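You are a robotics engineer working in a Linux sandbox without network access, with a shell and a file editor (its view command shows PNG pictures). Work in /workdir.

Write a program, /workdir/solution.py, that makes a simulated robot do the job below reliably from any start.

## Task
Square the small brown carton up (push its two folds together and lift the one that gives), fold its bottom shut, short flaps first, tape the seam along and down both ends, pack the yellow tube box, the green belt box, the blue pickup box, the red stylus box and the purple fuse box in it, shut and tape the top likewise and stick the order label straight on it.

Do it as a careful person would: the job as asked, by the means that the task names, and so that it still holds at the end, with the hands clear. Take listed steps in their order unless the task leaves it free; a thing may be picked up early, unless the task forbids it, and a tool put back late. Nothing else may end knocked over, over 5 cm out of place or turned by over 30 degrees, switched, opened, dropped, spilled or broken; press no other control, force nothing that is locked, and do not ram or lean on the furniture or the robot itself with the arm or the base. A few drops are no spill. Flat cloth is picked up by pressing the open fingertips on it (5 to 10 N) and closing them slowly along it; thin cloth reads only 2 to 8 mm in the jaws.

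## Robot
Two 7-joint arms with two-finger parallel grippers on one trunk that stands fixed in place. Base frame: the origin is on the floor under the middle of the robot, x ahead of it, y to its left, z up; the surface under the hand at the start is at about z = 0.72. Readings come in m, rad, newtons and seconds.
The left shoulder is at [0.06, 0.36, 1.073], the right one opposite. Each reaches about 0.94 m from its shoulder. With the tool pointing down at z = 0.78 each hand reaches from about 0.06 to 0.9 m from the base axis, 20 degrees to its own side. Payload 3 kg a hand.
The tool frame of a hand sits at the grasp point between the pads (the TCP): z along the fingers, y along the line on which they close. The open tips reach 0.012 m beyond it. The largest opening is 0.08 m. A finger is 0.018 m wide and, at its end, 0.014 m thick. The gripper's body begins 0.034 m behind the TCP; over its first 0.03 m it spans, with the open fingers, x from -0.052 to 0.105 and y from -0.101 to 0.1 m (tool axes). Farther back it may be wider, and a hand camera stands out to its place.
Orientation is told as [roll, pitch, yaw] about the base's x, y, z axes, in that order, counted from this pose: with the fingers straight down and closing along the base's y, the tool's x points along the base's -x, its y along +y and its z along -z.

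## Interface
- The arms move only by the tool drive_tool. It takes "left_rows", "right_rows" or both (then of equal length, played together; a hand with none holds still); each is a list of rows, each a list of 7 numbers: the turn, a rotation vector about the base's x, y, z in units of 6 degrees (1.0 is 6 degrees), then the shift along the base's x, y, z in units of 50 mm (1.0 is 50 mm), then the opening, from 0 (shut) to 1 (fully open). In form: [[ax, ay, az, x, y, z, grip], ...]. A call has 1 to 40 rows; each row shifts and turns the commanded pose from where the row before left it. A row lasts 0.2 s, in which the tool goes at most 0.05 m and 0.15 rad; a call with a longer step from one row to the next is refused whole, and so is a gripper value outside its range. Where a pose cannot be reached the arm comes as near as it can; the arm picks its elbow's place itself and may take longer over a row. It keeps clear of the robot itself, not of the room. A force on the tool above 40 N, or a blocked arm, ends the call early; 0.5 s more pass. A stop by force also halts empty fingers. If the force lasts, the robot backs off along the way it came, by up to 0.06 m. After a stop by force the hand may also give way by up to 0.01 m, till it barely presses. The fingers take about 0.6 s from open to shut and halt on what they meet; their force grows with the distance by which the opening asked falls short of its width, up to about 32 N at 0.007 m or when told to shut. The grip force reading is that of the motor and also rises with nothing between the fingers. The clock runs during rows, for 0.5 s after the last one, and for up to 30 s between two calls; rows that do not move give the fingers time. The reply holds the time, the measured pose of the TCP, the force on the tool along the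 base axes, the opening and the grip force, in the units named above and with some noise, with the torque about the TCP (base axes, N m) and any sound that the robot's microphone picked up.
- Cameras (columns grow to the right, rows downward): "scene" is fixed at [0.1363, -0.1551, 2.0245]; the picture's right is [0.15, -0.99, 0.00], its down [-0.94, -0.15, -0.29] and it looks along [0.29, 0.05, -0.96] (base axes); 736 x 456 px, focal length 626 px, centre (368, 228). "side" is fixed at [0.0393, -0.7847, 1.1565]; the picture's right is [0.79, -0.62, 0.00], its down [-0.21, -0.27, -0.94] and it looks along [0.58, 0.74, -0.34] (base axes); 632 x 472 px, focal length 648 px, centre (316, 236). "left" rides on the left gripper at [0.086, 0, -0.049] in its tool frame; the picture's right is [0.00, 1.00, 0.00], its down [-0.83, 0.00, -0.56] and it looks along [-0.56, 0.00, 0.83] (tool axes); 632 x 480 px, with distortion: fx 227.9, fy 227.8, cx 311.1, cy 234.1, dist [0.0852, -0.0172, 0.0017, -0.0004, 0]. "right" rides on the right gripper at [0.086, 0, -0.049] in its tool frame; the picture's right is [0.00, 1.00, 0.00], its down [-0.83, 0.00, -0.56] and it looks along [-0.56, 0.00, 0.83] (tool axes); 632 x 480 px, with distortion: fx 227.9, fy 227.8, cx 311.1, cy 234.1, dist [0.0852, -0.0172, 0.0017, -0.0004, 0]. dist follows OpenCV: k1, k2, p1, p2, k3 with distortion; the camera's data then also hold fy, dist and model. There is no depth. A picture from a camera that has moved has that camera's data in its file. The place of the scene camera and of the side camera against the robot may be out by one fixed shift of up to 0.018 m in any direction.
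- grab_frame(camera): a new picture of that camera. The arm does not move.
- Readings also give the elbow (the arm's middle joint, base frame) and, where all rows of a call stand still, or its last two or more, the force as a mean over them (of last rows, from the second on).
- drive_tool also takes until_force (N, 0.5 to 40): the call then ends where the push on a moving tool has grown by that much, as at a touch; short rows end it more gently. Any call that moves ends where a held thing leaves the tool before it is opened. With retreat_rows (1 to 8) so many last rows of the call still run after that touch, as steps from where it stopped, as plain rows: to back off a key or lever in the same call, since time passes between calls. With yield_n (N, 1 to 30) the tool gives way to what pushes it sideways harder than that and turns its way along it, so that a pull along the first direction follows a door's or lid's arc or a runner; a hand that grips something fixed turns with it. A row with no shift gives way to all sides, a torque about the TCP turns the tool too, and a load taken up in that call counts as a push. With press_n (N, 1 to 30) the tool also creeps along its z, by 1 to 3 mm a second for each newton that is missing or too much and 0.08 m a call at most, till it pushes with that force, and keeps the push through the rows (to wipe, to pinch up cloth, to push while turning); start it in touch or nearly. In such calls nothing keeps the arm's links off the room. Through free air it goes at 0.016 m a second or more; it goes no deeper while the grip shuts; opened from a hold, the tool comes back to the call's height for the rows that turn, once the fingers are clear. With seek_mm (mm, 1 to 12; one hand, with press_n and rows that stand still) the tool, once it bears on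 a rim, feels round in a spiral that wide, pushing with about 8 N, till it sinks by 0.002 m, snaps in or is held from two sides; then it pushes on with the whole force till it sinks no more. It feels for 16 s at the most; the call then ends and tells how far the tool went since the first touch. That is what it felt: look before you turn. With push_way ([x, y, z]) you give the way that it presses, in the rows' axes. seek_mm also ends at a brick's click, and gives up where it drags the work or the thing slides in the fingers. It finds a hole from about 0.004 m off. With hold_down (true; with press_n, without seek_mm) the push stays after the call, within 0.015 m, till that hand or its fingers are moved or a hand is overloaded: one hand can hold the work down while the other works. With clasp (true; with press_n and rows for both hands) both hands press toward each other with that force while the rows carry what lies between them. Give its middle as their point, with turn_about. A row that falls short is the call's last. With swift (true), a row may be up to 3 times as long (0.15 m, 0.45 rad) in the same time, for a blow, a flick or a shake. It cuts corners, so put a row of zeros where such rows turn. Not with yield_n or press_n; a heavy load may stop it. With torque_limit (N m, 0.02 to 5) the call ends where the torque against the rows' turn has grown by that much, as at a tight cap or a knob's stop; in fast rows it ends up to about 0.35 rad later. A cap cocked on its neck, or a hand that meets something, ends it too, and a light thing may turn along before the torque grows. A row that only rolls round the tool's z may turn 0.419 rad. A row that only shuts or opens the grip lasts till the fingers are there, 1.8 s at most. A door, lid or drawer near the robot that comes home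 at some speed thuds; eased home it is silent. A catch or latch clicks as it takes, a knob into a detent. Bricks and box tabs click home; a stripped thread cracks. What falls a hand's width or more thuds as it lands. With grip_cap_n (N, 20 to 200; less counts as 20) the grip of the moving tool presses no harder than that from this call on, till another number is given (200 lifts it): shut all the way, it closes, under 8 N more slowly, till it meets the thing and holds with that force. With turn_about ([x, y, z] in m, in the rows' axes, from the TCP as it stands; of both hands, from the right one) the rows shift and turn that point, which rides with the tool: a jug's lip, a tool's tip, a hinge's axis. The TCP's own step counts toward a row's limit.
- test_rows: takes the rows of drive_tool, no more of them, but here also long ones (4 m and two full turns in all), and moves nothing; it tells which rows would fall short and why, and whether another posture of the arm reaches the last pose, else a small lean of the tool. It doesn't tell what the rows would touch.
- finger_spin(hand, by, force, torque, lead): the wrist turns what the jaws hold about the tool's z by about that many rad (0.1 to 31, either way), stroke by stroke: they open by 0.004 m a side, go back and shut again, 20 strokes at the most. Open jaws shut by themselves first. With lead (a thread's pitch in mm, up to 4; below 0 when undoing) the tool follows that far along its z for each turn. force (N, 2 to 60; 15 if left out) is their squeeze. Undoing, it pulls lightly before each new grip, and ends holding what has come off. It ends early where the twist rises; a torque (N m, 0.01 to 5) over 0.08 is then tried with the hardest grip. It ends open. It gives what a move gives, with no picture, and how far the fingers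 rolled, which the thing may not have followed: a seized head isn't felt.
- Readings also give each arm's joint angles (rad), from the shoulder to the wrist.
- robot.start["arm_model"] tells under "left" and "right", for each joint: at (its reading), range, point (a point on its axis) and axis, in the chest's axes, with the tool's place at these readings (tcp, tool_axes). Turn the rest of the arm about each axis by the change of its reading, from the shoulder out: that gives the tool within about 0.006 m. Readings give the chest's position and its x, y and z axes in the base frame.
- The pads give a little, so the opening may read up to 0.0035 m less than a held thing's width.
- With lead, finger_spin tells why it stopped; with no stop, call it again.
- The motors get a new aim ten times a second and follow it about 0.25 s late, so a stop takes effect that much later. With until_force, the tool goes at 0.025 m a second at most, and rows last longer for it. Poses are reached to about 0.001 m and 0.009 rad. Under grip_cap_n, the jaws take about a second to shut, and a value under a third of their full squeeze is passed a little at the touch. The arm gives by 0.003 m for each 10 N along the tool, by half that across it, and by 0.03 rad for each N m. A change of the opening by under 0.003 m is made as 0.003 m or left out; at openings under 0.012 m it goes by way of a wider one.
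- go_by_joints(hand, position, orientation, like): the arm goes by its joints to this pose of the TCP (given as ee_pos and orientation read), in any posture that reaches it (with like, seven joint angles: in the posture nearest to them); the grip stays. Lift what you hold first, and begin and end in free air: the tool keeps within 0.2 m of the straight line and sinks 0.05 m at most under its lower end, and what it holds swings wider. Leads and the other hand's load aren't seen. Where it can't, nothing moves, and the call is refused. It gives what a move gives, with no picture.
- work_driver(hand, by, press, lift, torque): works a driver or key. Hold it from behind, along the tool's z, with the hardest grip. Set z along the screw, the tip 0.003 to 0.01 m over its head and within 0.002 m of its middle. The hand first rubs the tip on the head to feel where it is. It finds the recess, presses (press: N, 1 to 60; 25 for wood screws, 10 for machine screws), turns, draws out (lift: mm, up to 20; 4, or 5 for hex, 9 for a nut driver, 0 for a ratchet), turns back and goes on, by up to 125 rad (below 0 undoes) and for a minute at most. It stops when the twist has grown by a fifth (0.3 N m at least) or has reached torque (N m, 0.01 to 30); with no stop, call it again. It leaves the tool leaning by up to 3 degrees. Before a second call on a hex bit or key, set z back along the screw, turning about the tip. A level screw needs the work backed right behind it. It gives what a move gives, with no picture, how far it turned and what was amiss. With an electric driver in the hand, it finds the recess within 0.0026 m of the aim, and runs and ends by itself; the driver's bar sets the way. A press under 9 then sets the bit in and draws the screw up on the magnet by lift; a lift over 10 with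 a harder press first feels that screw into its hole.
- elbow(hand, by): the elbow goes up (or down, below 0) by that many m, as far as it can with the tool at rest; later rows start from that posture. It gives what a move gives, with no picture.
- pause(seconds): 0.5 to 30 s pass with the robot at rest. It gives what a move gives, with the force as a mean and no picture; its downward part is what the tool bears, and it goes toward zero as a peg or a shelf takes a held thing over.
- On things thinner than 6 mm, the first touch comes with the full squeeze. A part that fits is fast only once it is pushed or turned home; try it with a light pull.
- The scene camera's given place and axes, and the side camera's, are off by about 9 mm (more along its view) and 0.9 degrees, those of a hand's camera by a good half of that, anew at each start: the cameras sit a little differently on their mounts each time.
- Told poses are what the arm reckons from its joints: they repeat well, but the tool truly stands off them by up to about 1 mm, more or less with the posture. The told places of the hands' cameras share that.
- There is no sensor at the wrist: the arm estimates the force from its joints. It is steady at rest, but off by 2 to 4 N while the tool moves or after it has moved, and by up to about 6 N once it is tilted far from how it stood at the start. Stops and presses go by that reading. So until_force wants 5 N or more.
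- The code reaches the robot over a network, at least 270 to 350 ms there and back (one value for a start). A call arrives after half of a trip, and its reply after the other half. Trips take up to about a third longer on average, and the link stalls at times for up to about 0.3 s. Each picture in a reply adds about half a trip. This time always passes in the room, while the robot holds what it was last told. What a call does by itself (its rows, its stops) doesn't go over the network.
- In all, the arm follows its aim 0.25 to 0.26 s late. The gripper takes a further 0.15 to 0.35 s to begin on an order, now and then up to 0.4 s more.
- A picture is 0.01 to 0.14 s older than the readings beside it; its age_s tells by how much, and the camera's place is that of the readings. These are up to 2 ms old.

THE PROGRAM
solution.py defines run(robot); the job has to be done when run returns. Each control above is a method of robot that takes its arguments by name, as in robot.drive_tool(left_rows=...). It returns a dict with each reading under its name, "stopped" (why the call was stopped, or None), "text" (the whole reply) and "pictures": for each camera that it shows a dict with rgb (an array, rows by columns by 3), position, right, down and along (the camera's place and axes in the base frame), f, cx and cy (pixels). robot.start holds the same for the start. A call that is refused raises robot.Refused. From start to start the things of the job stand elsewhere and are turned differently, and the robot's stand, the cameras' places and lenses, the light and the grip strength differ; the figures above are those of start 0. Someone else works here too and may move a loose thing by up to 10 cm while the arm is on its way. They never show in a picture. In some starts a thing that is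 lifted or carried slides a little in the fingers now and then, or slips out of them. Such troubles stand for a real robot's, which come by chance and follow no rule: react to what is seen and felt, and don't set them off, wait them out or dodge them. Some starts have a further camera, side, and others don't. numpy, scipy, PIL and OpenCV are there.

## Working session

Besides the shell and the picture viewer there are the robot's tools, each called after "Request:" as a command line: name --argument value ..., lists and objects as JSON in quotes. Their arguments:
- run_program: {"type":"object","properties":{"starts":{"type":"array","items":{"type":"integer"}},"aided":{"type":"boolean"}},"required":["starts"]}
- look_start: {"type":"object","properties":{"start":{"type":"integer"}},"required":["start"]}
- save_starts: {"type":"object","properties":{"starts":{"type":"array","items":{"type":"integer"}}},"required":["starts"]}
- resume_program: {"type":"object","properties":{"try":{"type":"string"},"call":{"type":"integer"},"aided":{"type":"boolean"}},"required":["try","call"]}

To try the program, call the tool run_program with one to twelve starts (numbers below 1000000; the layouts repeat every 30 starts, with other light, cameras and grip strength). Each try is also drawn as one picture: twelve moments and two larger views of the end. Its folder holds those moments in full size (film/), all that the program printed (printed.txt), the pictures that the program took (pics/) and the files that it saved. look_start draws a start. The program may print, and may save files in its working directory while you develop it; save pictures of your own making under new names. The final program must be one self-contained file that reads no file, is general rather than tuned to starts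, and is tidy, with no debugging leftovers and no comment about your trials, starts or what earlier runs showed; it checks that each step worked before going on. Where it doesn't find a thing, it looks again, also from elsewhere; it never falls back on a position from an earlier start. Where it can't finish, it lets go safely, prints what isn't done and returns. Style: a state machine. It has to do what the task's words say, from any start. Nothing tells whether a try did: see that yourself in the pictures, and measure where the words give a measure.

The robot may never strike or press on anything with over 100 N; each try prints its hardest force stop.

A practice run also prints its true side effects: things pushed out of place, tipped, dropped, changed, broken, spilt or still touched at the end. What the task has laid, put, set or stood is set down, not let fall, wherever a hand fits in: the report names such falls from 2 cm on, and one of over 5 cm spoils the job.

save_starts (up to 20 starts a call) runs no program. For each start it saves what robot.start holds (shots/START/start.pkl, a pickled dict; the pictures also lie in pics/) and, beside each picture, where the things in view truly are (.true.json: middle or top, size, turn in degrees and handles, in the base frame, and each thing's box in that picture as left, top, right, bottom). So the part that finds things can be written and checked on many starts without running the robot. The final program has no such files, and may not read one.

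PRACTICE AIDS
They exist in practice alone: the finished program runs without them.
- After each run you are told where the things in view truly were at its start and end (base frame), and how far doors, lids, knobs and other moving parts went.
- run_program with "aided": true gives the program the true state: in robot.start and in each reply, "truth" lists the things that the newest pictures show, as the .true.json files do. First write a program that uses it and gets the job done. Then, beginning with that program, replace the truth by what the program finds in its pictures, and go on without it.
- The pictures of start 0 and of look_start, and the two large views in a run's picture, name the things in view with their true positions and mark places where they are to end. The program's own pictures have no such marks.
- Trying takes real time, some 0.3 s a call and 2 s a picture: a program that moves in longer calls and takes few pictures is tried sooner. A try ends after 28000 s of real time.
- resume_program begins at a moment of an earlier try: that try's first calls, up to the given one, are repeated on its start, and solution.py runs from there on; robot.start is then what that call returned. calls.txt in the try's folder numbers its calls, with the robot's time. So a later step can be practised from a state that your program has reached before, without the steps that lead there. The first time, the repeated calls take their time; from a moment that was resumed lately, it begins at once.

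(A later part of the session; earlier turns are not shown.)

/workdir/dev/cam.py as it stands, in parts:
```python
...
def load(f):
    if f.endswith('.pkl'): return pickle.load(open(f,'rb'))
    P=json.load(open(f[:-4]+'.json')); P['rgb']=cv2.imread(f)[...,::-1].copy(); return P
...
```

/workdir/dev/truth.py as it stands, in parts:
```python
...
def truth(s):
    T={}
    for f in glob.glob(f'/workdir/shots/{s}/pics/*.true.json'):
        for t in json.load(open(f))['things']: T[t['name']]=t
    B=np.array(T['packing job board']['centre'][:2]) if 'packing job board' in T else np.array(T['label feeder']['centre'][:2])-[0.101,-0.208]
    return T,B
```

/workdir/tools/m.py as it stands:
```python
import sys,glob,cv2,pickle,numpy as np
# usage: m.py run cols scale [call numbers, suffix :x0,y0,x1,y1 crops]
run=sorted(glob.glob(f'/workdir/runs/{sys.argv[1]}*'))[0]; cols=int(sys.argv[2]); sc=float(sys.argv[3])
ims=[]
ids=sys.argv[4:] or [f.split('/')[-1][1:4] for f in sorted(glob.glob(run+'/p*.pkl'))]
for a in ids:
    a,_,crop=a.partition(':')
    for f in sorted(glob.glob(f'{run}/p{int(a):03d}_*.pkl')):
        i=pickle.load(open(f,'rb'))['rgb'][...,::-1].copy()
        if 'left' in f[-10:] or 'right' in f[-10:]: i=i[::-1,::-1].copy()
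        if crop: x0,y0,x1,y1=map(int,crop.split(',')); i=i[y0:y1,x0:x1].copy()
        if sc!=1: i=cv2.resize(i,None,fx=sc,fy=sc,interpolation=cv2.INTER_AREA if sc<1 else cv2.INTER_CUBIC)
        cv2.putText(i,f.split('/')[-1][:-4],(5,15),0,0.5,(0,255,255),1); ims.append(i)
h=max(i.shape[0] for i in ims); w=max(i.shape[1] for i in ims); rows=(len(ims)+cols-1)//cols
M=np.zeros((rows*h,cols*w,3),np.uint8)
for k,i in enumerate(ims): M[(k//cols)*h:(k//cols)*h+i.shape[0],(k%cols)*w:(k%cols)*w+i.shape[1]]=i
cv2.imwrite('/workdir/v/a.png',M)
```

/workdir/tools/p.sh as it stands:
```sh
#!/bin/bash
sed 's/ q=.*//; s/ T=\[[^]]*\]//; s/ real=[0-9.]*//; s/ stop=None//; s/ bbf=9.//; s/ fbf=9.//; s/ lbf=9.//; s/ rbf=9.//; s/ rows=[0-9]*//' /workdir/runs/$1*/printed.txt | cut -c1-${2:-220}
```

View /workdir/runs/047_start0/film.png

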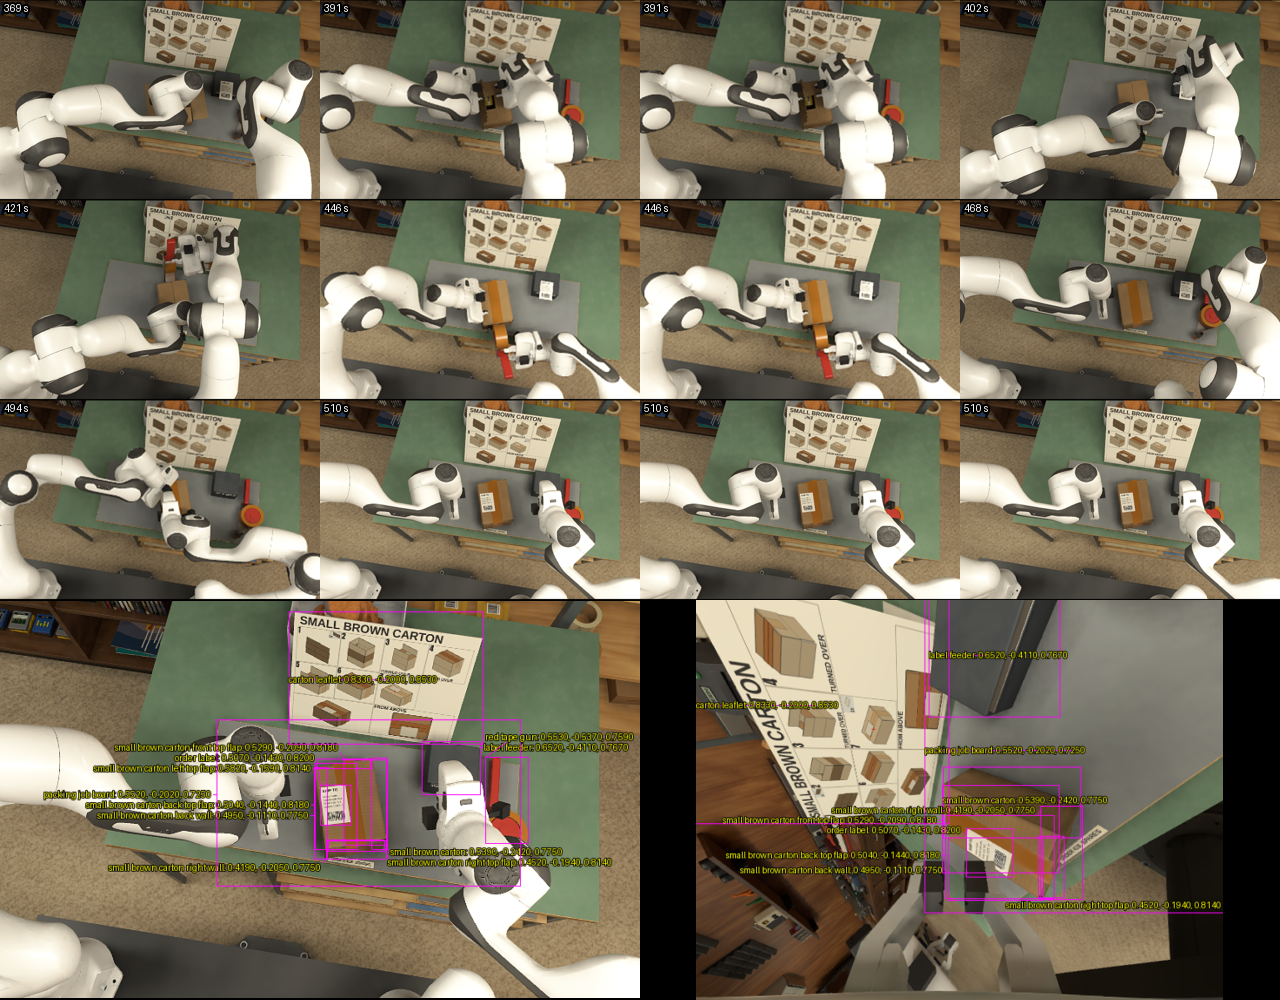

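```bash
cd /workdir; python3 tools/m.py 047 3 1.6 34:160,170,480,420 53:330,150,620,350 52:160,120,480,370;  tools/p.sh 047 150 | sed "s/'name': 'order label', //; s/'size': \[[^]]*\], //; s/ gf=.*//; s/ er=\[[^]]*\]//" | grep -v "^\[.*pic" | sed -n '101,130p' | awk '/^\[/{h=$1" "$NF} /^     [lr] p/{sub(/p=\[[^]]*\]/,""); printf "%s%s", (h?"\n"h:""), $0; h=""} /^     [AT]/{printf " |%s", substr($0,7,95)}' | tr -s ' ' | cut -c1-230; cat dev/bk.py; cat dev/cam.py
```

```text
 r e=[0.2 1.6 0.8] F=[-0.6, 1.8, -1.2] w=0.0004 | {'centre': [0.556, -0.41, 0.905], 'yaw': -90.0, 'tilt': 42, 'foot_top_z': [0.876, 0.934]}
[38] t=484.0 l e=[-0.8 -2.3 -1.3] F=[-0.1, 1.2, 0.3] w=0.0 r e=[0.9 1.7 1.2] F=[1.1, 1.4, 0.2] w=0.0004 | {'centre': [0.524, -0.138, 0.865], 'yaw': -74.0, 'tilt': 55, 'foot_top_z': [0.829, 0.902]}
[39] t=486.7 r e=[0.4 1.5 1.3] F=[-0.1, 2.0, 0.9] w=0.0004 | {'centre': [0.512, -0.141, 0.833], 'yaw': -74.0, 'tilt': 7, 'foot_top_z': [0.82, 0.847]}
[41] t=489.9 l e=[ 0.6 -1.6 5.2] F=[-2.4, 6.6, 15.4] w=0.0 r e=[0.4 1.4 1.4] F=[0.9, 0.7, 0.6] w=0.0004 | {'centre': [0.512, -0.142, 0.833], 'yaw': -74.0, 'tilt': 7, 'foot_top_z': [0.819, 0.847]}
[43] t=492.0 l e=[ 0.7 -1.8 5.2] F=[-2.21, 5.9, 15.4] w=0.0 r e=[0.1 1.5 1.6] F=[0.11, 1.23, 0.99] w=0.0104 | {'centre': [0.51, -0.142, 0.831], 'yaw': -74.0, 'tilt': 7, 'foot_top_z': [0.819, 0.844]}
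[44] t=493.6 l e=[ 0.7 -1.9 5.1] F=[-1.97, 5.5, 15.38] w=0.0 r e=[0.2 2.3 1.3] F=[0.7, 2.54, 1.4] w=0.0104 | {'centre': [0.509, -0.143, 0.83], 'yaw': -74.0, 'tilt': 7, 'foot_top_z': [0.819, 0.841]}
[45] t=495.1 l e=[ 0.8 -2. 5.1] F=[-1.79, 5.26, 15.36] w=0.0 r e=[0. 2. 1.8] F=[0.64, 3.19, -0.36] w=0.0104 | {'centre': [0.507, -0.143, 0.823], 'yaw': -74.0, 'tilt': 7, 'foot_top_z': [0.819, 0.827]}
[46] t=496.9 l e=[ 0.8 -2.1 5.1] F=[-1.5, 4.88, 15.28] w=0.0 r e=[0.3 1.7 1.2] F=[0.04, 3.57, -0.19] w=0.0104 | {'centre': [0.507, -0.143, 0.823], 'yaw': -74.0, 'tilt': 7, 'foot_top_z': [0.819, 0.827]}
# batched kinematics and sphere model
from kin import *
def brod(a,t):
    K=np.array([[0,-a[2],a[1]],[a[2],0,-a[0]],[-a[1],a[0],0]]); return np.eye(3)+np.sin(t)[:,None,None]*K+(1-np.cos(t))[:,None,None]*(K@K)
def bfk(h,q):
    s=ARM[h]; N=len(q); R=np.tile(np.eye(3),(N,1,1)); t=np.zeros((N,3)); P=[];A=[]
    for i in range(7):
        P.append(R@s.P[i]+t); A.append(R@s.A[i]); Ri=brod(s.A[i],q[:,i]-s.at[i])
        t=t+np.einsum('nij,nj->ni',R,s.P[i]-Ri@s.P[i]); R=R@Ri
    return R@s.tcp+t,R@s.R,np.stack(P,1),np.stack(A,1)
def brv(R): return Rot.from_matrix(R).as_rotvec()
def bik(h,p,R,q,it=8,free7=False,k=0.06):
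    rng=ARM[h].rng.copy()
    if free7: rng[6]=[-30,30]
    mid=rng.mean(1); half=(rng[:,1]-rng[:,0])/2
    for n in range(it):
        pc,Rc,P,A=bfk(h,q); e=np.c_[p-pc,0.3*brv(R@Rc.transpose(0,2,1))]
        J=np.concatenate([np.cross(A,pc[:,None]-P),0.3*A],2).transpose(0,2,1)
        Ji=J.transpose(0,2,1)@np.linalg.inv(J@J.transpose(0,2,1)+4e-4*np.eye(6))
        u=(q-mid)/half; g=(-(u**7)*4-0.1*u)*k
        gn=g-np.einsum('nij,nj->ni',Ji@J,g); gn*=np.minimum(1,0.03/(np.linalg.norm(gn,axis=1)+1e-9))[:,None]
        dq=np.einsum('nij,nj->ni',Ji,e)+gn*(n<it-2)
        dq*=np.minimum(1,0.2/(np.abs(dq).max(1)+1e-9))[:,None]
        q=np.clip(q+dq,rng[:,0],rng[:,1])
    pc,Rc,P,A=bfk(h,q)
    return q,np.linalg.norm(p-pc,axis=1)+0.3*np.linalg.norm(brv(R@Rc.transpose(0,2,1)),axis=1)
def bgo(h,p,R,q,n=4,it=6,free7=False):
    p0,R0_,_,_=bfk(h,q); a=brv(R@R0_.transpose(0,2,1)); worst=0
    for k in range(1,n+1):
        q,e=bik(h,p0+(p-p0)*k/n,Rot.from_rotvec(a*k/n).as_matrix()@R0_,q,it,free7); worst=np.maximum(worst,e)
    return q,e,worst
def bmarg(h,q,n=7):
    r=ARM[h].rng; m=np.minimum(q-r[:,0],r[:,1]-q); m[:,3]=np.minimum(r[3,1]-q[:,3],q[:,3]-0.55); return m[:,:n]
TS=[((0,0,-0.135),0.046),((0,0,-0.19),0.046),((0,0,-0.24),0.046)]+[((0,y,z),0.027) for y in(-0.078,-0.04,0,0.04,0.078) for z in(-0.06,-0.095)]+[((0.093,0,-0.06),0.018),((-0.04,0,-0.062),0.02)]
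TP=np.array([a for a,_ in TS],float); TR=np.array([r for _,r in TS])
def spheres(h,q):
    p,R,P,A=bfk(h,q); W=P[:,5]; f=A[:,4]; f=f*np.sign((f*(W-P[:,3])).sum(1))[:,None]
    arm=[P[:,1],(P[:,1]+P[:,2])/2,P[:,2],P[:,3],W-f*0.37,W-f*0.28,W-f*0.19,W-f*0.1+A[:,5]*0.04,W-f*0.1-A[:,5]*0.04,W+A[:,5]*0.05,W-A[:,5]*0.05]
    r=[0.09,0.07,0.07,0.08,0.07,0.06,0.06,0.05,0.05,0.055,0.055]
    return np.concatenate([np.stack(arm,1),p[:,None]+np.einsum('nij,kj->nki',R,TP)],1),np.r_[r,TR]
def bsd(P,c,h,R=np.eye(3)):
    d=np.abs((P-c[:,None])@R)-h; return np.linalg.norm(np.maximum(d,0),axis=2)+np.minimum(d.max(2),0)
ENV={'board':(V(0,0,0.72),V(0.21,0.6,0.01),np.eye(3)),'feeder':(V(0.089,-0.208,0.7675),V(0.071,0.06,0.0375),np.eye(3)),'boxesL':(V(0,0.33,0.75),V(0.2,0.1,0.02),np.eye(3)),
     'leaflet':(V(0.268,0,0.855),V(0.003,0.21,0.16),rot(Y,35))}
def envd(S,r,B):
    B3=np.c_[B,np.zeros(len(B))]
    return np.stack([(bsd(S,B3+c,h,R)-r).min(1) for c,h,R in ENV.values()],1)
def armd(S1,r1,S2,r2):
    return (np.linalg.norm(S1[:,:,None]-S2[:,None],axis=3)-r1[:,None]-r2[None]).reshape(len(S1),-1).min(1)
def baz(a): a=np.radians(a); return np.stack([np.cos(a),np.sin(a),0*a],1)
def baxes(z,x): return np.stack([x,np.cross(z,x),z],2)
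GRID=[(x,y) for x in(0.46,0.51,0.56,0.61,0.66) for y in(-0.2,-0.1,0)]
def bpath(h,WW,B,q=None,skip=0):
    """WW[n][k]=(p,R); returns q, worst err, joint margins, env clearances"""
    N=len(WW); q=np.tile(ARM[h].at,(N,1)) if q is None else q; E=np.zeros(N); J=np.full((N,7),9.); D=np.full((N,4),9.); W6=np.full(N,9.); TR=np.full(N,9.)
    for k in range(len(WW[0])):
        p=np.array([w[k][0] for w in WW]); R=np.array([w[k][1] for w in WW]); p0,R0_,_,_=bfk(h,q); a=brv(R@R0_.transpose(0,2,1))
        n=max(1,math.ceil(max(np.linalg.norm(p-p0,axis=1).max()/0.05,np.linalg.norm(a,axis=1).max()/0.15)))
        for i in range(1,n+1):
            q,e=bik(h,p0+(p-p0)*i/n,Rot.from_rotvec(a*i/n).as_matrix()@R0_,q,7)
            if k>=skip:
                E=np.maximum(E,e); J=np.minimum(J,bmarg(h,q)); S,r=spheres(h,q); D=np.minimum(D,envd(S,r,B))
                TR=np.minimum(TR,(np.hypot(S[:,5:,0],S[:,5:,1])-r[5:]).min(1))
    return q,E,J,D,TR
def table(name,res):
    q,E,J,D,TR=res
    print(name.ljust(22),' '.join(('  X%3d  '%min(999,e*1000) if e>0.004 else ' %.2fj%d '%(j.min(),j.argmin()+1))+('|' if i%3==2 else '') for i,(e,j) in enumerate(zip(E,J))),'env',np.round(D.min(0)*1000),'trunk %.2f'%TR.min())
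import json,pickle,glob,cv2,numpy as np
def load(f):
    if f.endswith('.pkl'): return pickle.load(open(f,'rb'))
    P=json.load(open(f[:-4]+'.json')); P['rgb']=cv2.imread(f)[...,::-1].copy(); return P
def pk(run,n): return load(glob.glob(f'/workdir/runs/{run}*/p{n:03d}_*.pkl')[0])
def KD(P): return np.array([[P['f'],0,P['cx']],[0,P.get('fy',P['f']),P['cy']],[0,0,1.]]),np.array(P.get('dist',[0]*5),float)
def Rc(P): return np.array([P['right'],P['down'],P['along']],float)
def proj(P,X):
    K,D=KD(P); c=(np.asarray(X,float).reshape(-1,3)-P['position'])@Rc(P).T
    x,y=c[:,0]/c[:,2],c[:,1]/c[:,2]; r=x*x+y*y; k=1+D[0]*r+D[1]*r*r+D[4]*r**3
    u=x*k+2*D[2]*x*y+D[3]*(r+2*x*x); v=y*k+D[2]*(r+2*y*y)+2*D[3]*x*y
    o=np.c_[u*K[0,0]+K[0,2],v*K[1,1]+K[1,2]]; o[(c[:,2]<0.005)|(r>4)]=-1e4; return o
def ray(P,uv):
    K,D=KD(P); n=cv2.undistortPoints(np.asarray(uv,float).reshape(-1,1,2),K,D).reshape(-1,2)
    return np.c_[n,np.ones(len(n))]@Rc(P)
def onz(P,uv,z):
    d=ray(P,uv); p=np.array(P['position']); return p+d*((z-p[2])/d[:,2])[:,None]
def ortho(P,x0,x1,y0,y1,z,res=0.0005,grid=0.01):
    xs=np.arange(x1,x0,-res); ys=np.arange(y1,y0,-res); G=np.stack(np.broadcast_arrays(xs[:,None],ys[None,:],z),-1)
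    uv=proj(P,G.reshape(-1,3)).reshape(len(xs),len(ys),2).astype(np.float32)
    im=cv2.remap(P['rgb'][...,::-1].copy(),uv[...,0],uv[...,1],cv2.INTER_CUBIC)
    if grid:
        o=im.copy()
        for x in np.arange(np.ceil(x0/grid)*grid,x1,grid):
            r=int(round((x1-x)/res)); cv2.line(o,(0,r),(len(ys),r),(255,255,0),1); cv2.putText(im,'%.2f'%x,(0,r),0,0.35,(255,255,255),1); cv2.putText(o,'%.2f'%x,(0,r),0,0.35,(255,255,255),1)
        for k,y in enumerate(np.arange(np.ceil(y0/grid)*grid,y1,grid)):
            c=int(round((y1-y)/res)); cv2.line(o,(c,0),(c,len(xs)),(255,255,0),1)
            for q in (im,o): cv2.putText(q,'%.2f'%y,(c-14,10+10*(k%2)),0,0.35,(255,255,255),1)
        im=cv2.addWeighted(im,0.75,o,0.25,0)
    return im
def hcat(ims,out='/workdir/v/a.png'):
    h=max(i.shape[0] for i in ims); cv2.imwrite(out,np.hstack([np.pad(i,((0,h-i.shape[0]),(0,4),(0,0))) for i in ims]))
```

View /workdir/v/a.png

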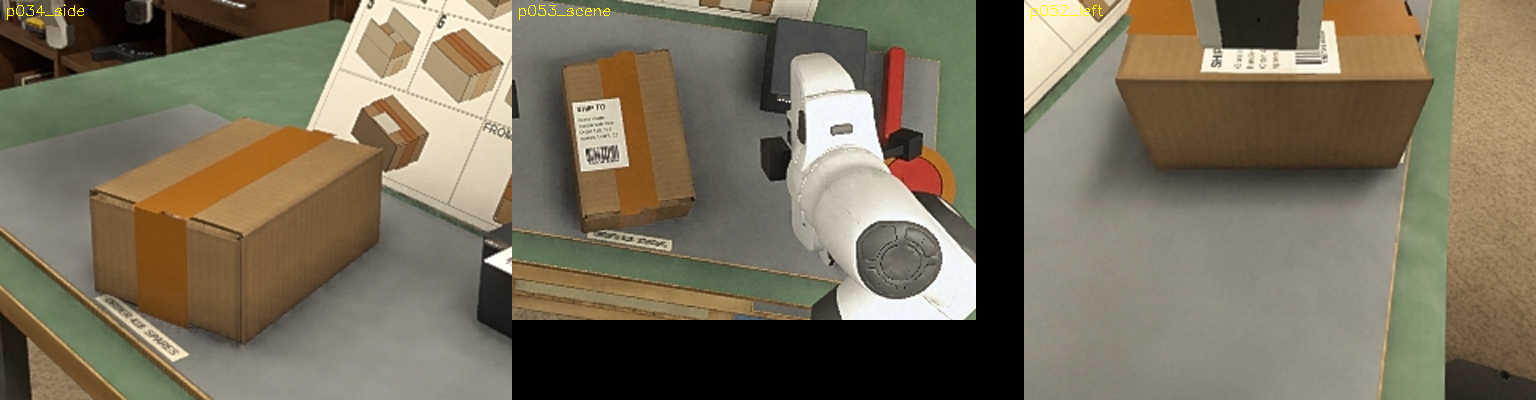

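```bash
cd /workdir; cat > /tmp/a.py <<'E'
from cam import *
ims=[]
for s in range(30):
    P=load(f'/workdir/shots/{s}/pics/000_scene.png'); im=P['rgb'][...,::-1]
    print(s,np.round(P['position'],2),np.round(P['along'],2),im.shape[:2],round(P['f']),'D' if 'dist' in P else '', 'side' if glob.glob(f'/workdir/shots/{s}/pics/000_side.png') else '',end=' | ' if s%2==0 else '\n')
    k=min(320/im.shape[1],220/im.shape[0]); im=cv2.resize(im,None,fx=k,fy=k,interpolation=cv2.INTER_AREA); o=np.zeros((220,320,3),np.uint8); o[:im.shape[0],:im.shape[1]]=im
    cv2.putText(o,str(s),(3,15),0,0.55,(0,255,255),2); ims.append(o)
cv2.imwrite('/workdir/v/a.png',np.vstack([np.hstack(ims[i:i+6]) for i in range(0,30,6)]))
print(cv2.__version__)
E
./k /tmp/a.py
```

```text
0 [ 0.14 -0.16  2.02] [ 0.29  0.05 -0.96] (456, 736) 626  side | 1 [0.37 0.1  1.73] [ 0.24  0.06 -0.97] (456, 736) 626  side
2 [ 0.31 -0.07  1.68] [ 0.38  0.19 -0.91] (456, 736) 626  side | 3 [ 0.8  -0.07  1.99] [-0.36  0.1  -0.93] (456, 736) 626  side
4 [ 0.4  -0.15  1.7 ] [ 0.24  0.17 -0.96] (456, 736) 626  side | 5 [0.43 0.08 1.68] [ 0.25 -0.07 -0.97] (456, 736) 592  side
6 [0.37 0.11 1.71] [ 0.29 -0.1  -0.95] (456, 736) 468  side | 7 [ 0.16 -0.05  1.7 ] [ 0.3   0.16 -0.94] (456, 736) 626  side
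8 [0.78 0.1  1.71] [-0.21 -0.08 -0.97] (456, 736) 520  side | 9 [0.2  0.04 1.67] [ 0.32 -0.11 -0.94] (456, 736) 474  side
10 [0.25 0.1  1.66] [ 0.35 -0.1  -0.93] (456, 736) 518  side | 11 [0.67 0.01 1.71] [-0.28  0.02 -0.96] (456, 736) 489  side
12 [0.28 0.11 1.69] [ 0.26 -0.02 -0.96] (456, 736) 520  side | 13 [0.32 0.08 1.71] [ 0.23 -0.02 -0.97] (456, 736) 423  side
14 [0.26 0.07 1.71] [ 0.19 -0.03 -0.98] (456, 736) 483  side | 15 [0.3  0.02 1.73] [ 0.18  0.2  -0.96] (456, 736) 626  side
16 [0.85 0.03 1.72] [-0.36  0.08 -0.93] (456, 736) 529  side | 17 [ 0.59 -0.01  1.76] [-0.04  0.13 -0.99] (456, 736) 432  side
18 [ 0.7  -0.01  1.69] [-0.27 -0.08 -0.96] (456, 736) 500  side | 19 [0.26 0.04 1.74] [ 0.25  0.1  -0.96] (456, 736) 518  side
20 [0.2  0.13 2.05] [ 0.16 -0.01 -0.99] (456, 736) 626  side | 21 [0.51 0.09 1.74] [-0.03  0.03 -1.  ] (456, 736) 446  side
22 [ 0.39 -0.07  1.71] [ 0.04  0.18 -0.98] (456, 736) 552  side | 23 [ 0.17 -0.01  1.73] [ 0.22  0.03 -0.97] (456, 736) 602  side
24 [0.42 0.03 1.76] [ 0.16  0.03 -0.99] (456, 736) 472  side | 25 [0.15 0.04 1.68] [ 0.22 -0.01 -0.97] (456, 736) 517  side
26 [0.2  0.05 1.68] [ 0.34  0.12 -0.94] (456, 736) 626  side | 27 [0.19 0.11 1.7 ] [ 0.24 -0.04 -0.97] (456, 736) 557  side
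28 [ 0.38 -0.02  1.73] [ 0.2  -0.01 -0.98] (456, 736) 435  side | 29 [ 0.77 -0.15  1.69] [-0.24  0.29 -0.93] (456, 736) 401  side
4.12.0
```

View /workdir/v/a.png

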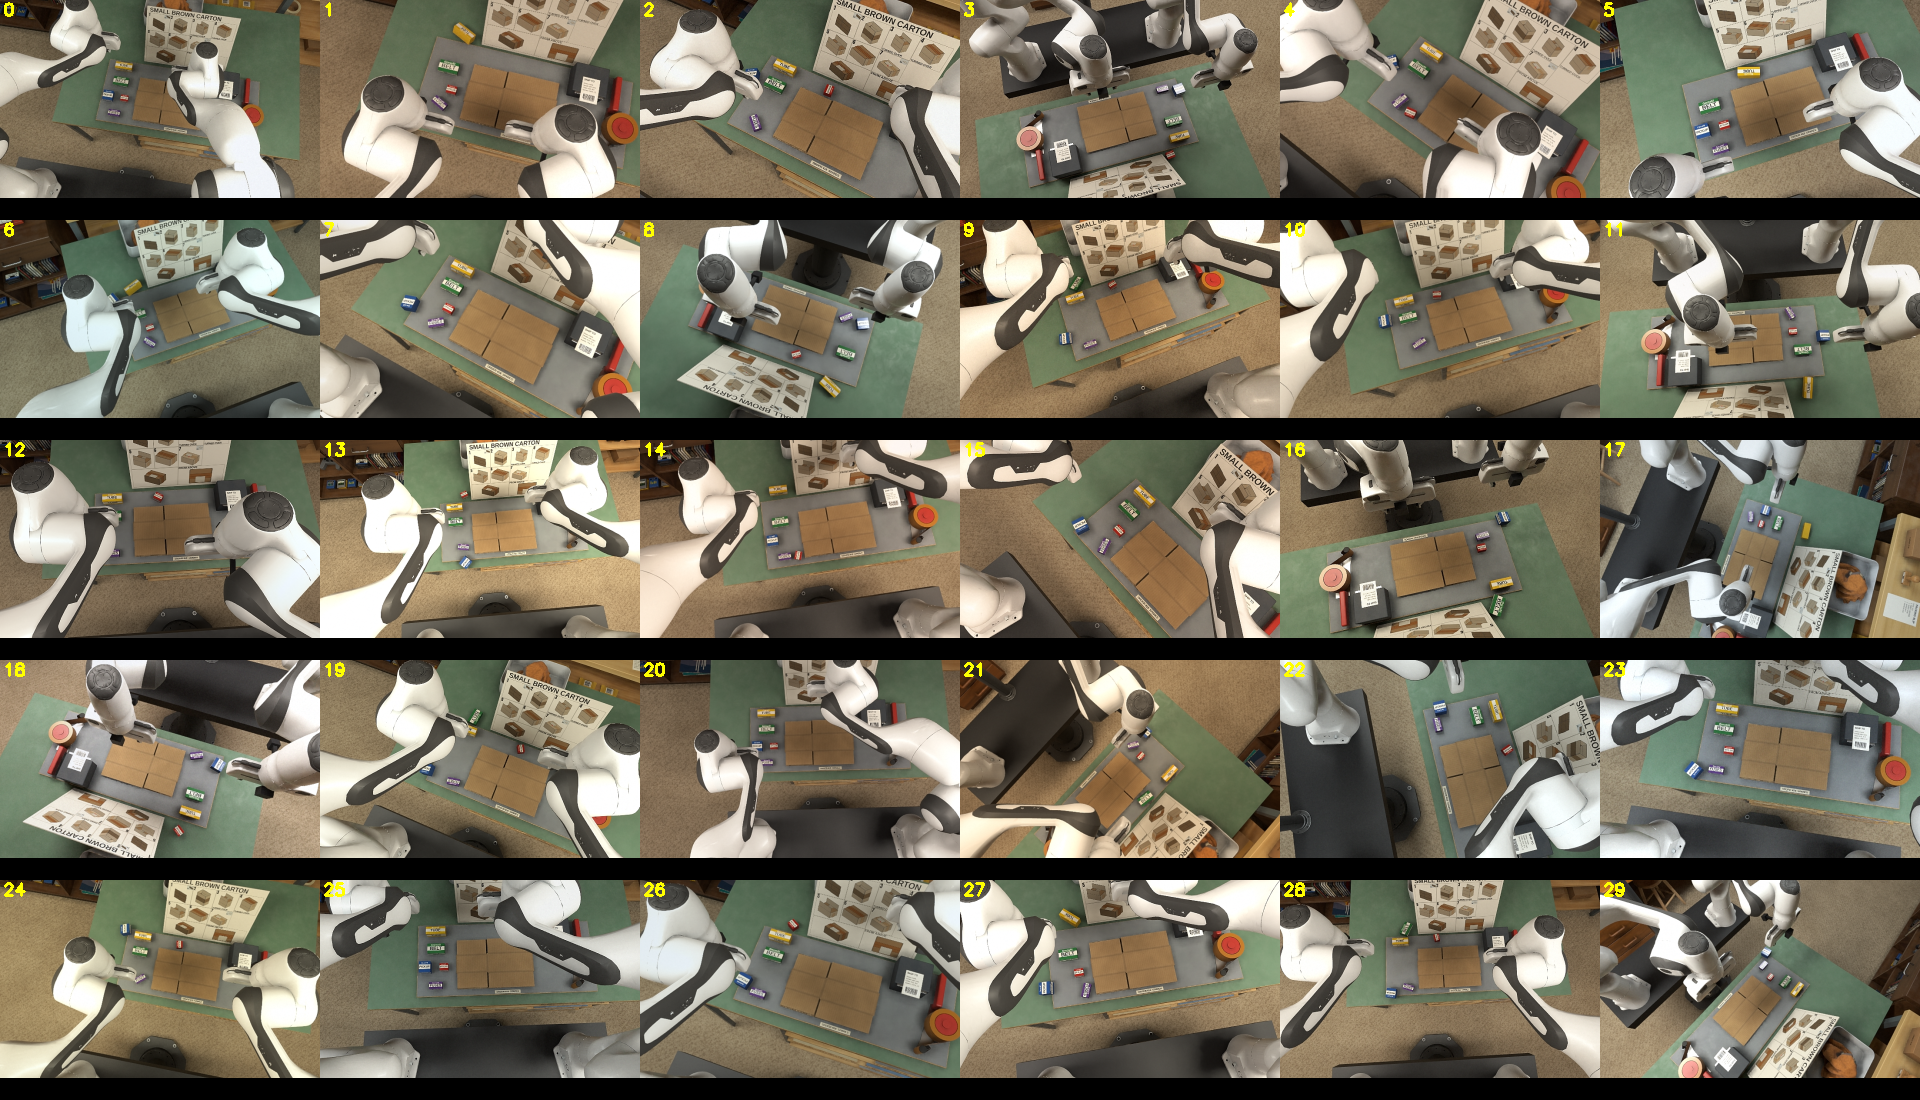

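```bash
cd /workdir; df -h . | tail -1; du -sh runs; ls runs/047_start0/pics | head -8; cat runs/047_start0/pics/$(ls runs/047_start0/pics | grep json | tail -1) | tr -d '\n ' | cut -c1-500; echo; cat dev/truth.py; cat dev/kin.py | head -30; cat > /tmp/a.py <<'E'
from truth import *
import pickle,numpy as np
for s in range(30):
    T,B=truth(s); st=pickle.load(open(f'/workdir/shots/{s}/start.pkl','rb'))
    o=f"{s:2d} B={B[0]:.2f},{B[1]:+.2f} "
    for n in ('yellow tube box','green belt box','blue pickup box','red stylus box','purple fuse box'):
        t=T.get(n)
        o+= f"{n[0]}({(t['centre'][0]-B[0])*100:3.0f},{(t['centre'][1]-B[1])*100:3.0f},{(t['yaw']+180)%180-90:3.0f}{'/%d'%t['tilt'] if t['tilt']>2 else ''}) " if t else n[0]+'? '
    print(o,'L',np.round(st['left_ee_pos'],2),'R',np.round(st['right_ee_pos'],2), 'o' if max(map(abs,st['left_orientation']+st['right_orientation']))>0.02 else '', st['chest position'][2])
E
./k /tmp/a.py
```

```text
/dev/vda        252G  2.1G   80G   3% /
495M	runs
203_side.json
203_side.png
216_scene.json
216_scene.png
217_side.json
217_side.png
223_scene.json
223_scene.png
{"position":[0.1363,-0.1551,2.0245],"right":[0.154,-0.9881,0.0],"down":[-0.9446,-0.1472,-0.2934],"along":[0.2899,0.0452,-0.956],"f":626.4,"cx":368.0,"cy":228.0,"age_s":0.043}

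import json,glob,numpy as np
def truth(s):
    T={}
    for f in glob.glob(f'/workdir/shots/{s}/pics/*.true.json'):
        for t in json.load(open(f))['things']: T[t['name']]=t
    B=np.array(T['packing job board']['centre'][:2]) if 'packing job board' in T else np.array(T['label feeder']['centre'][:2])-[0.101,-0.208]
    return T,B
import pickle, sys
sys.path.insert(0,'/workdir/dev')
from lib import *
AM=pickle.load(open('/workdir/shots/0/start.pkl','rb'))['arm_model']
CH=V(0,0,1.0731)
def rodr(a,t):
    K=np.array([[0,-a[2],a[1]],[a[2],0,-a[0]],[-a[1],a[0],0]]); return np.eye(3)+math.sin(t)*K+(1-math.cos(t))*K@K
class Arm:
    def __init__(s,h):
        m=AM[h]; s.h=h; s.at=np.array(m['at']); s.P=np.array(m['point'])+CH; s.A=np.array([unit(a) for a in m['axis']])
        s.tcp=np.array(m['tcp'])+CH; s.R=Rot.from_matrix(np.array(m['tool_axes']).T).as_matrix(); s.rng=np.array(m['range'])
    def fk(s,q):
        R=np.eye(3); t=np.zeros(3); P=[];A=[]
        for i in range(7):
            P.append(R@s.P[i]+t); A.append(R@s.A[i])
            Ri=rodr(s.A[i],q[i]-s.at[i]); t=t+R@(s.P[i]-Ri@s.P[i]); R=R@Ri
        return R@s.tcp+t,R@s.R,np.array(P),np.array(A)
    def ik(s,p,R,q,it=60,k=0.06):
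        q=np.array(q,float); mid=s.rng.mean(1); half=(s.rng[:,1]-s.rng[:,0])/2
        for n in range(it):
            pc,Rc,P,A=s.fk(q); e=np.r_[p-pc,0.3*rotvec(R@Rc.T)]
            J=np.vstack([np.cross(A,pc-P).T,0.3*A.T])
            Ji=J.T@np.linalg.inv(J@J.T+4e-4*np.eye(6))
            u=(q-mid)/half; g=-(u**7)*4-0.1*u
            N=np.linalg.svd(J)[2][-1]
            dq=Ji@e+N*np.clip((N@g)*k,-0.03,0.03)*(n<it-4)
            dq*=min(1,0.15/(np.abs(dq).max()+1e-9))
            q=np.clip(q+dq,s.rng[:,0],s.rng[:,1])
        pc,Rc,P,A=s.fk(q)
        return q,np.linalg.norm(p-pc)+0.3*np.linalg.norm(rotvec(R@Rc.T))
 0 B=0.55,-0.20 y( 13, 30,  0) g(  5, 30,  0) b( -4, 35,  0) r( -4, 27,  0) p(-12, 31,  0)  L [0.62 0.17 1.04] R [ 0.56 -0.24  0.97]  1.0731
 1 B=0.66,+0.00 y( 20, 29,-27/23) g(  4, 30,  0) b(-12, 40,  7/20) r( -4, 27,  0) p(-10, 30,-26)  L [0.45 0.29 0.99] R [ 0.48 -0.04  0.98]  1.0729
 2 B=0.66,-0.05 y( 12, 31,  0) g(  4, 31,  0) b(  4, 40, 25/14) r( 11, 11,-86) p(-12, 29,-42)  L [0.55 0.28 0.97] R [ 0.66 -0.22  1.01]  1.073
 3 B=0.46,-0.05 y( 12, 30,  0) g(  4, 30,  0) b( -9, 38,  5) r( 19, 24,  6) p(-12, 30,  0)  L [0.47 0.38 1.03] R [ 0.41 -0.04  1.08]  1.0729
 4 B=0.61,-0.15 y( 12, 30,  0) g(  5, 30,  0) b(  0, 40, 48/13) r(-11, 23, 12) p(-10, 29, 77)  L [0.51 0.19 1.02] R [ 0.51 -0.21  0.99]  1.073
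 5 B=0.66,-0.10 y( 13, 13,-16) g(  4, 30,  0) b( -4, 35,  0) r( -4, 27,  0) p(-12, 30,  0)  L [0.47 0.25 0.99] R [ 0.53 -0.16  0.97]  1.0731
 6 B=0.66,-0.20 y( 19, 29, 22/23) g(  4, 30,  0) b( 16, 40,-70/16) r( -4, 27,  0) p(-11, 29,-50)  L [0.62 0.21 1.  ] R [ 0.62 -0.22  0.99]  1.073
 7 B=0.46,-0.05 y( 13, 30,  0) g(  5, 30,  0) b( -9, 40, 12/15) r( -4, 27,  0) p(-11, 28, 38)  L [0.44 0.33 1.05] R [ 0.65 -0.03  1.03]  1.0731
 8 B=0.60,-0.05 y( 20, 28,-24/20) g(  5, 31,  0) b(-10, 34, 24) r( 12, 11, 35) p(-10, 26, 41)  L [0.51 0.27 0.98] R [ 0.67 -0.11  1.05]  1.073
 9 B=0.56,-0.20 y( 12, 30,  0) g( 21, 28, 45/7) b( -6, 40, 78/15) r( 13, 11, 15) p(-12, 30,  0)  L [0.6  0.16 1.04] R [ 0.52 -0.32  1.07]  1.0731
10 B=0.60,-0.15 y( 13, 30, -1) g(  5, 30, -1) b(  6, 40, 86/16) r( 12, 15,-13) p( -8, 29, 18)  L [0.64 0.29 1.06] R [ 0.59 -0.25  1.  ]  1.073
11 B=0.51,-0.10 y( 21, 31, 80/7) g(  5, 30,  0) b( -1, 40, -1/17) r( -4, 27,  0) p(-13, 27,-66)  L [0.56 0.34 1.02] R [ 0.54 -0.09  1.03]  1.0733
12 B=0.60,-0.01 y( 13, 30, -1) g(  5, 30, -1) b( -4, 35, -1) r( 12, 10,-32) p(-12, 31, -1)  L [0.5  0.31 1.05] R [ 0.41 -0.06  1.07]  1.0732
13 B=0.61,-0.10 y( 12, 30,  0) g(  5, 30,  0) b(-18, 26, 46/14) r( 20, 25, 22) p(-10, 27, -9)  L [0.55 0.3  1.05] R [ 0.63 -0.2   0.99]  1.0729
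14 B=0.51,-0.15 y( 21, 30, -2) g(  5, 30,  0) b( -4, 35,  0) r(-12, 24, 72) p(-12, 30,  0)  L [0.55 0.3  0.98] R [ 0.66 -0.2   0.99]  1.073
15 B=0.56,+0.00 y( 12, 31,  0) g(  4, 31,  0) b(-13, 38, 76) r( -4, 27,  0) p(-12, 26,-68)  L [0.47 0.5  0.97] R [ 0.64 -0.03  1.04]  1.0729
16 B=0.61,+0.00 y( 12, 30,  0) g( 20, 27, 57/7) b(-15, 40,-88/18) r( -4, 27,  0) p( -9, 29,  3)  L [0.44 0.35 1.02] R [ 0.49 -0.01  1.06]  1.0731
17 B=0.56,-0.06 y( 21, 31,  5/90) g(  4, 30,  0) b( -4, 35,  0) r( -4, 27,  0) p(-11, 29, 17)  L [0.56 0.33 1.06] R [ 0.55 -0.12  0.97]  1.073
18 B=0.51,-0.20 y( 12, 30,  0) g(  5, 30,  0) b(-11, 37, 74) r( 21, 28,-36) p(-13, 27, 24)  L [0.52 0.23 1.07] R [ 0.49 -0.19  1.04]  1.0729
19 B=0.51,-0.05 y( 12, 30,  0) g( 21, 30, 84) b(-12, 40,  5/21) r( 13,  4,-62) p(-13, 27, 11)  L [0.49 0.28 1.06] R [ 0.5  -0.15  1.07]  1.073
20 B=0.51,+0.00 y( 12, 30,  0) g(  5, 30,  0) b( -4, 35,  0) r( -4, 27,  0) p(-12, 30,  0)  L [0.37 0.39 1.04] R [0.59 0.01 1.06]  1.0729
21 B=0.60,-0.06 y( 13, 30, -1) g( 13, 13,-10) b(-10, 38,-90) r( -4, 27, -1) p(-10, 29,-34)  L [0.46 0.24 0.99] R [ 0.65 -0.11  1.05]  1.073
22 B=0.56,-0.05 y( 12, 30,  0) g(  4, 30,  0) b( -9, 37,-90) r( 13, 14,-69) p(-12, 30,  0)  L [0.49 0.31 1.04] R [ 0.69 -0.12  1.02]  1.073
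23 B=0.46,-0.10 y( 12, 30,  0) g(  4, 30,  0) b(-14, 39, 61) r( -4, 27,  0) p(-12, 30,  0)  L [0.52 0.3  0.97] R [ 0.66 -0.17  1.  ]  1.0729
24 B=0.66,-0.10 y( 12, 30,  0) g(  4, 30,  0) b( 15, 40,-76/16) r( 12, 11,-80) p(-10, 28, 40)  L [0.52 0.25 1.03] R [ 0.57 -0.23  1.07]  1.073
25 B=0.46,-0.10 y( 12, 30,  0) g(  4, 30,  0) b( -4, 35,  0) r( -4, 27,  0) p(-12, 30,  0)  L [0.54 0.31 0.98] R [ 0.48 -0.08  1.06]  1.073
26 B=0.56,+0.00 y( 12, 30,  0) g(  4, 30,  0) b( -9, 37,-11) r( 20, 28,-34) p(-12, 30,  0)  L [0.42 0.36 1.03] R [ 0.68 -0.13  1.03]  1.073
27 B=0.51,-0.05 y( 21, 28,-42) g(  5, 30,  0) b( -8, 41, 85/15) r( -4, 27,  0) p(-12, 25, 71)  L [0.51 0.34 1.  ] R [ 0.62 -0.04  0.97]  1.073
28 B=0.66,-0.15 y( 12, 30,  0) g( 20, 28, 65/7) b(-15, 36, -9) r( 14, 11,-80) p(-13, 27,-19)  L [0.62 0.28 1.05] R [ 0.57 -0.3   1.03]  1.0732
29 B=0.60,-0.06 y( 12, 30,  0) g(  4, 30,  0) b(-16, 38,-83) r( -4, 27,  0) p(-12, 30,  0)  L [0.52 0.31 1.  ] R [ 0.48 -0.06  1.05]  1.073
```

```bash
cd /workdir; sed -n '/^def run/,$p' runs/010_start0/solution.py | cut -c1-260; echo ----; sed -n '/^def run/,$p' runs/018_start0/solution.py | cut -c1-260; echo ----; sed -n '/^def run/,$p' runs/025_start0/solution.py | cut -c1-260;  echo ----; sed -n '/^def run/,$p' runs/028_start0/solution.py | cut -c1-260
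```

```text
def run(robot):
    b=Bot(robot); b.q=True
    c=b.truth('small brown carton')['centre']; xc=c[0]; yl=c[1]+0.1; yr=yl-0.335
    Rr=ori(roll=12); tr=V(0,-0.04,0.012)
    def L(y,a,dz=0):
        R=rot(X,-a)@ori(yaw=90); t=math.radians(a); off=min(0.018*math.cos(t),0.004/max(math.tan(t),1e-6))
        return (V(xc,y+off,0.7320+dz)-R@V(-0.009,0,0.012),R,0)
    Rg=lambda y,z:(V(xc-0.015,y,z)-Rr@tr,Rr,1)
    def at(th):
        t=math.radians(th); pre=np.interp(th,[2,5,10,20,40],[0.0105,0.0105,0.007,0.004,0.002])
        y=yl-0.135*(1-math.cos(t))
        return L(y-pre,np.interp(th,[18,70],[0,38])),Rg(yr+pre-np.interp(th,[2,70],[0,0.002]),0.7335+0.135*math.sin(t)-0.0017)
    def go(ths,v=0.04):
        W=[at(t) for t in ths]; b.move(left=[w[0] for w in W],right=[w[1] for w in W],v=v,tag=f'both th={ths[-1]}',hold=2); b.ang()
    b.move(left=[L(yl+0.005,0,0.1),L(yl+0.005,0,0.012),L(yl+0.005,0)],right=[Rg(yr-0.005,0.84),Rg(yr-0.005,0.749),Rg(yr-0.005,0.7365)],v=[0.22,0.15,0.02],tag='both')
    b.pic('side')
    b.q=False
    go([2],0.03); go([5,8,12,16,20],0.03); go([30,40,50],0.06); go([60,70],0.06); b.pic('side')
    b.move(right=[(b.p['right']+V(0,-0.03,0),),(b.p['right']+V(0,-0.06,0.0),)],v=0.04,hold=3); b.ang()
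    b.pic('side')
    b.r.pause(seconds=3); b.pic('scene'); b.ang()
----
def run(robot):
    b=Bot(robot); b.g['left']=0; b.g['right']=1
    tr=V(0,-0.04,0.012)
    b.p['left']=b.p['left']-V(0.0021,0.0049,-0.0004); b.p['right']=b.p['right']-V(0.0002,-0.0016,0.0026)
    b.R['left']=rot(X,-38)@ori(yaw=90); b.R['right']=ori(roll=12)
    c=b.p['right']+b.R['right']@tr; print(c)
    H=V(c[0],c[1],0)+V(0,0.135*math.cos(math.radians(73)),0.7335)
    def at(th,dz,r=3):
        t=math.radians(th); R=ori(roll=r)
        return (H+0.135*V(0,-math.cos(t),math.sin(t))+V(0,0,dz)-R@tr,R,1)
    b.move(right=[at(76,-0.006)],v=0.03,w=0.3,tag='both',hold=1); b.ang()
    b.move(right=[at(80,-0.006),at(90,-0.006)],left=[(b.p['left']+V(0,0.012,0.01),),(b.p['left']+V(0,0.03,0.04),)],v=0.08,tag='both',hold=1); b.ang()
    b.move(right=[at(100,-0.005),at(112,-0.004),at(124,-0.003)],left=[(b.p['left']+V(0,0.05,0.05),),(b.p['left']+V(0,0.1,0.1),),(b.p['left']+V(0,0.15,0.12),)],v=0.15,tag='both',hold=1); b.ang(); b.pic('side'); b.ang()
    b.move(right=[at(135,-0.002),at(146,-0.001),at(157,0.0)],v=0.1,tag='right',hold=1); b.ang(); b.pic('side'); b.ang()
    b.move(right=[at(140,0.0),at(125,0.002),at(110,0.004),at(100,0.008),at(90,0.02),at(85,0.05)],v=0.1,tag='right',hold=1); b.ang(); b.pic('side'); b.ang()
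----
def run(robot):
    b=Bot(robot); b.g['left']=0.6; b.g['right']=0; b.q=True
    b.ang(); b.show('back bottom','back wall')
    t=b.truth('small brown carton back bottom flap'); pv=V(*t['pivot'])
    R=axes(X,Y); p=pv+V(-0.048,0,0)
    b.move(left=[(V(0.42,-0.1,1.04),ori(yaw=-90),0.6),(V(0.36,p[1],0.95),rot(Y,45)@R),(p-X*0.05,R),(p,R)],right=[(V(0.5,-0.45,1.05),ori(),0)],v=[0.2,0.2,0.2,0.08],tag='left'); b.ang()
    b.move(left=(None,None,0),hold=4,tag='left'); b.ang(); b.pic('side')
    off=p-V(pv[0]+0.043,pv[1]+0.006,0.801)
    def at(c,a): return (c+rot(Y,a)@off,rot(Y,a)@R)
    c=p-off
    b.move(left=[at(c+V(0,0,0.04),0)],v=0.1,tag='left',hold=2); b.ang(); b.pic('side')
    b.move(left=[at(V(0.5,c[1],0.88),20),at(V(0.49,c[1],0.89),45)],v=0.15,w=0.5,tag='left'); b.ang()
    b.move(left=[at(V(0.49,c[1],0.88),70),at(V(0.49,c[1],0.865),90)],v=0.15,w=0.5,hold=2,tag='left'); b.ang(); b.pic('side')
    b.move(left=[at(V(0.49,c[1],0.8415),90)],v=0.05,hold=2,tag='left'); b.ang()
    b.move(left=(None,None,0.5),hold=3,tag='left'); b.ang()
    b.move(left=(b.p['left']+Z*0.08,),tag='left'); b.ang(); b.pic('side'); b.pic('scene'); b.show('carton')
----
def run(robot):
    b=Bot(robot); b.g['left']=0; b.g['right']=0
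    phi=110; c=V(0.522,-0.182,0.8415); R=rot(Y,90)@axes(X,Y); off=V(0.069,-0.006,0.091)
    at=lambda c,a:(c+rot(Z,a)@off,rot(Z,a)@R)
    b.move(left=[at(c+Z*0.024,a) for a in (35,70,phi)]+[at(c+Z*0.008,phi),at(c,phi)],right=(V(0.45,-0.5,1.05),ori(yaw=45)),v=[0.2,0.2,0.2,0.1,0.04],tag='left'); b.ang()
    b.move(left=(None,None,0.4),hold=2,tag='left')
    b.move(left=(b.p['left']+Z*0.07,),tag='left'); b.ang(); b.show('inside','bottom')
    b.q=True
    fold_short(b,c,phi,0.881,-1); fold_short(b,c,phi,0.881,1)
    fold_long(b,c,phi,0.881); b.pic('side'); b.pic('left'); b.show('inside','bottom')
```

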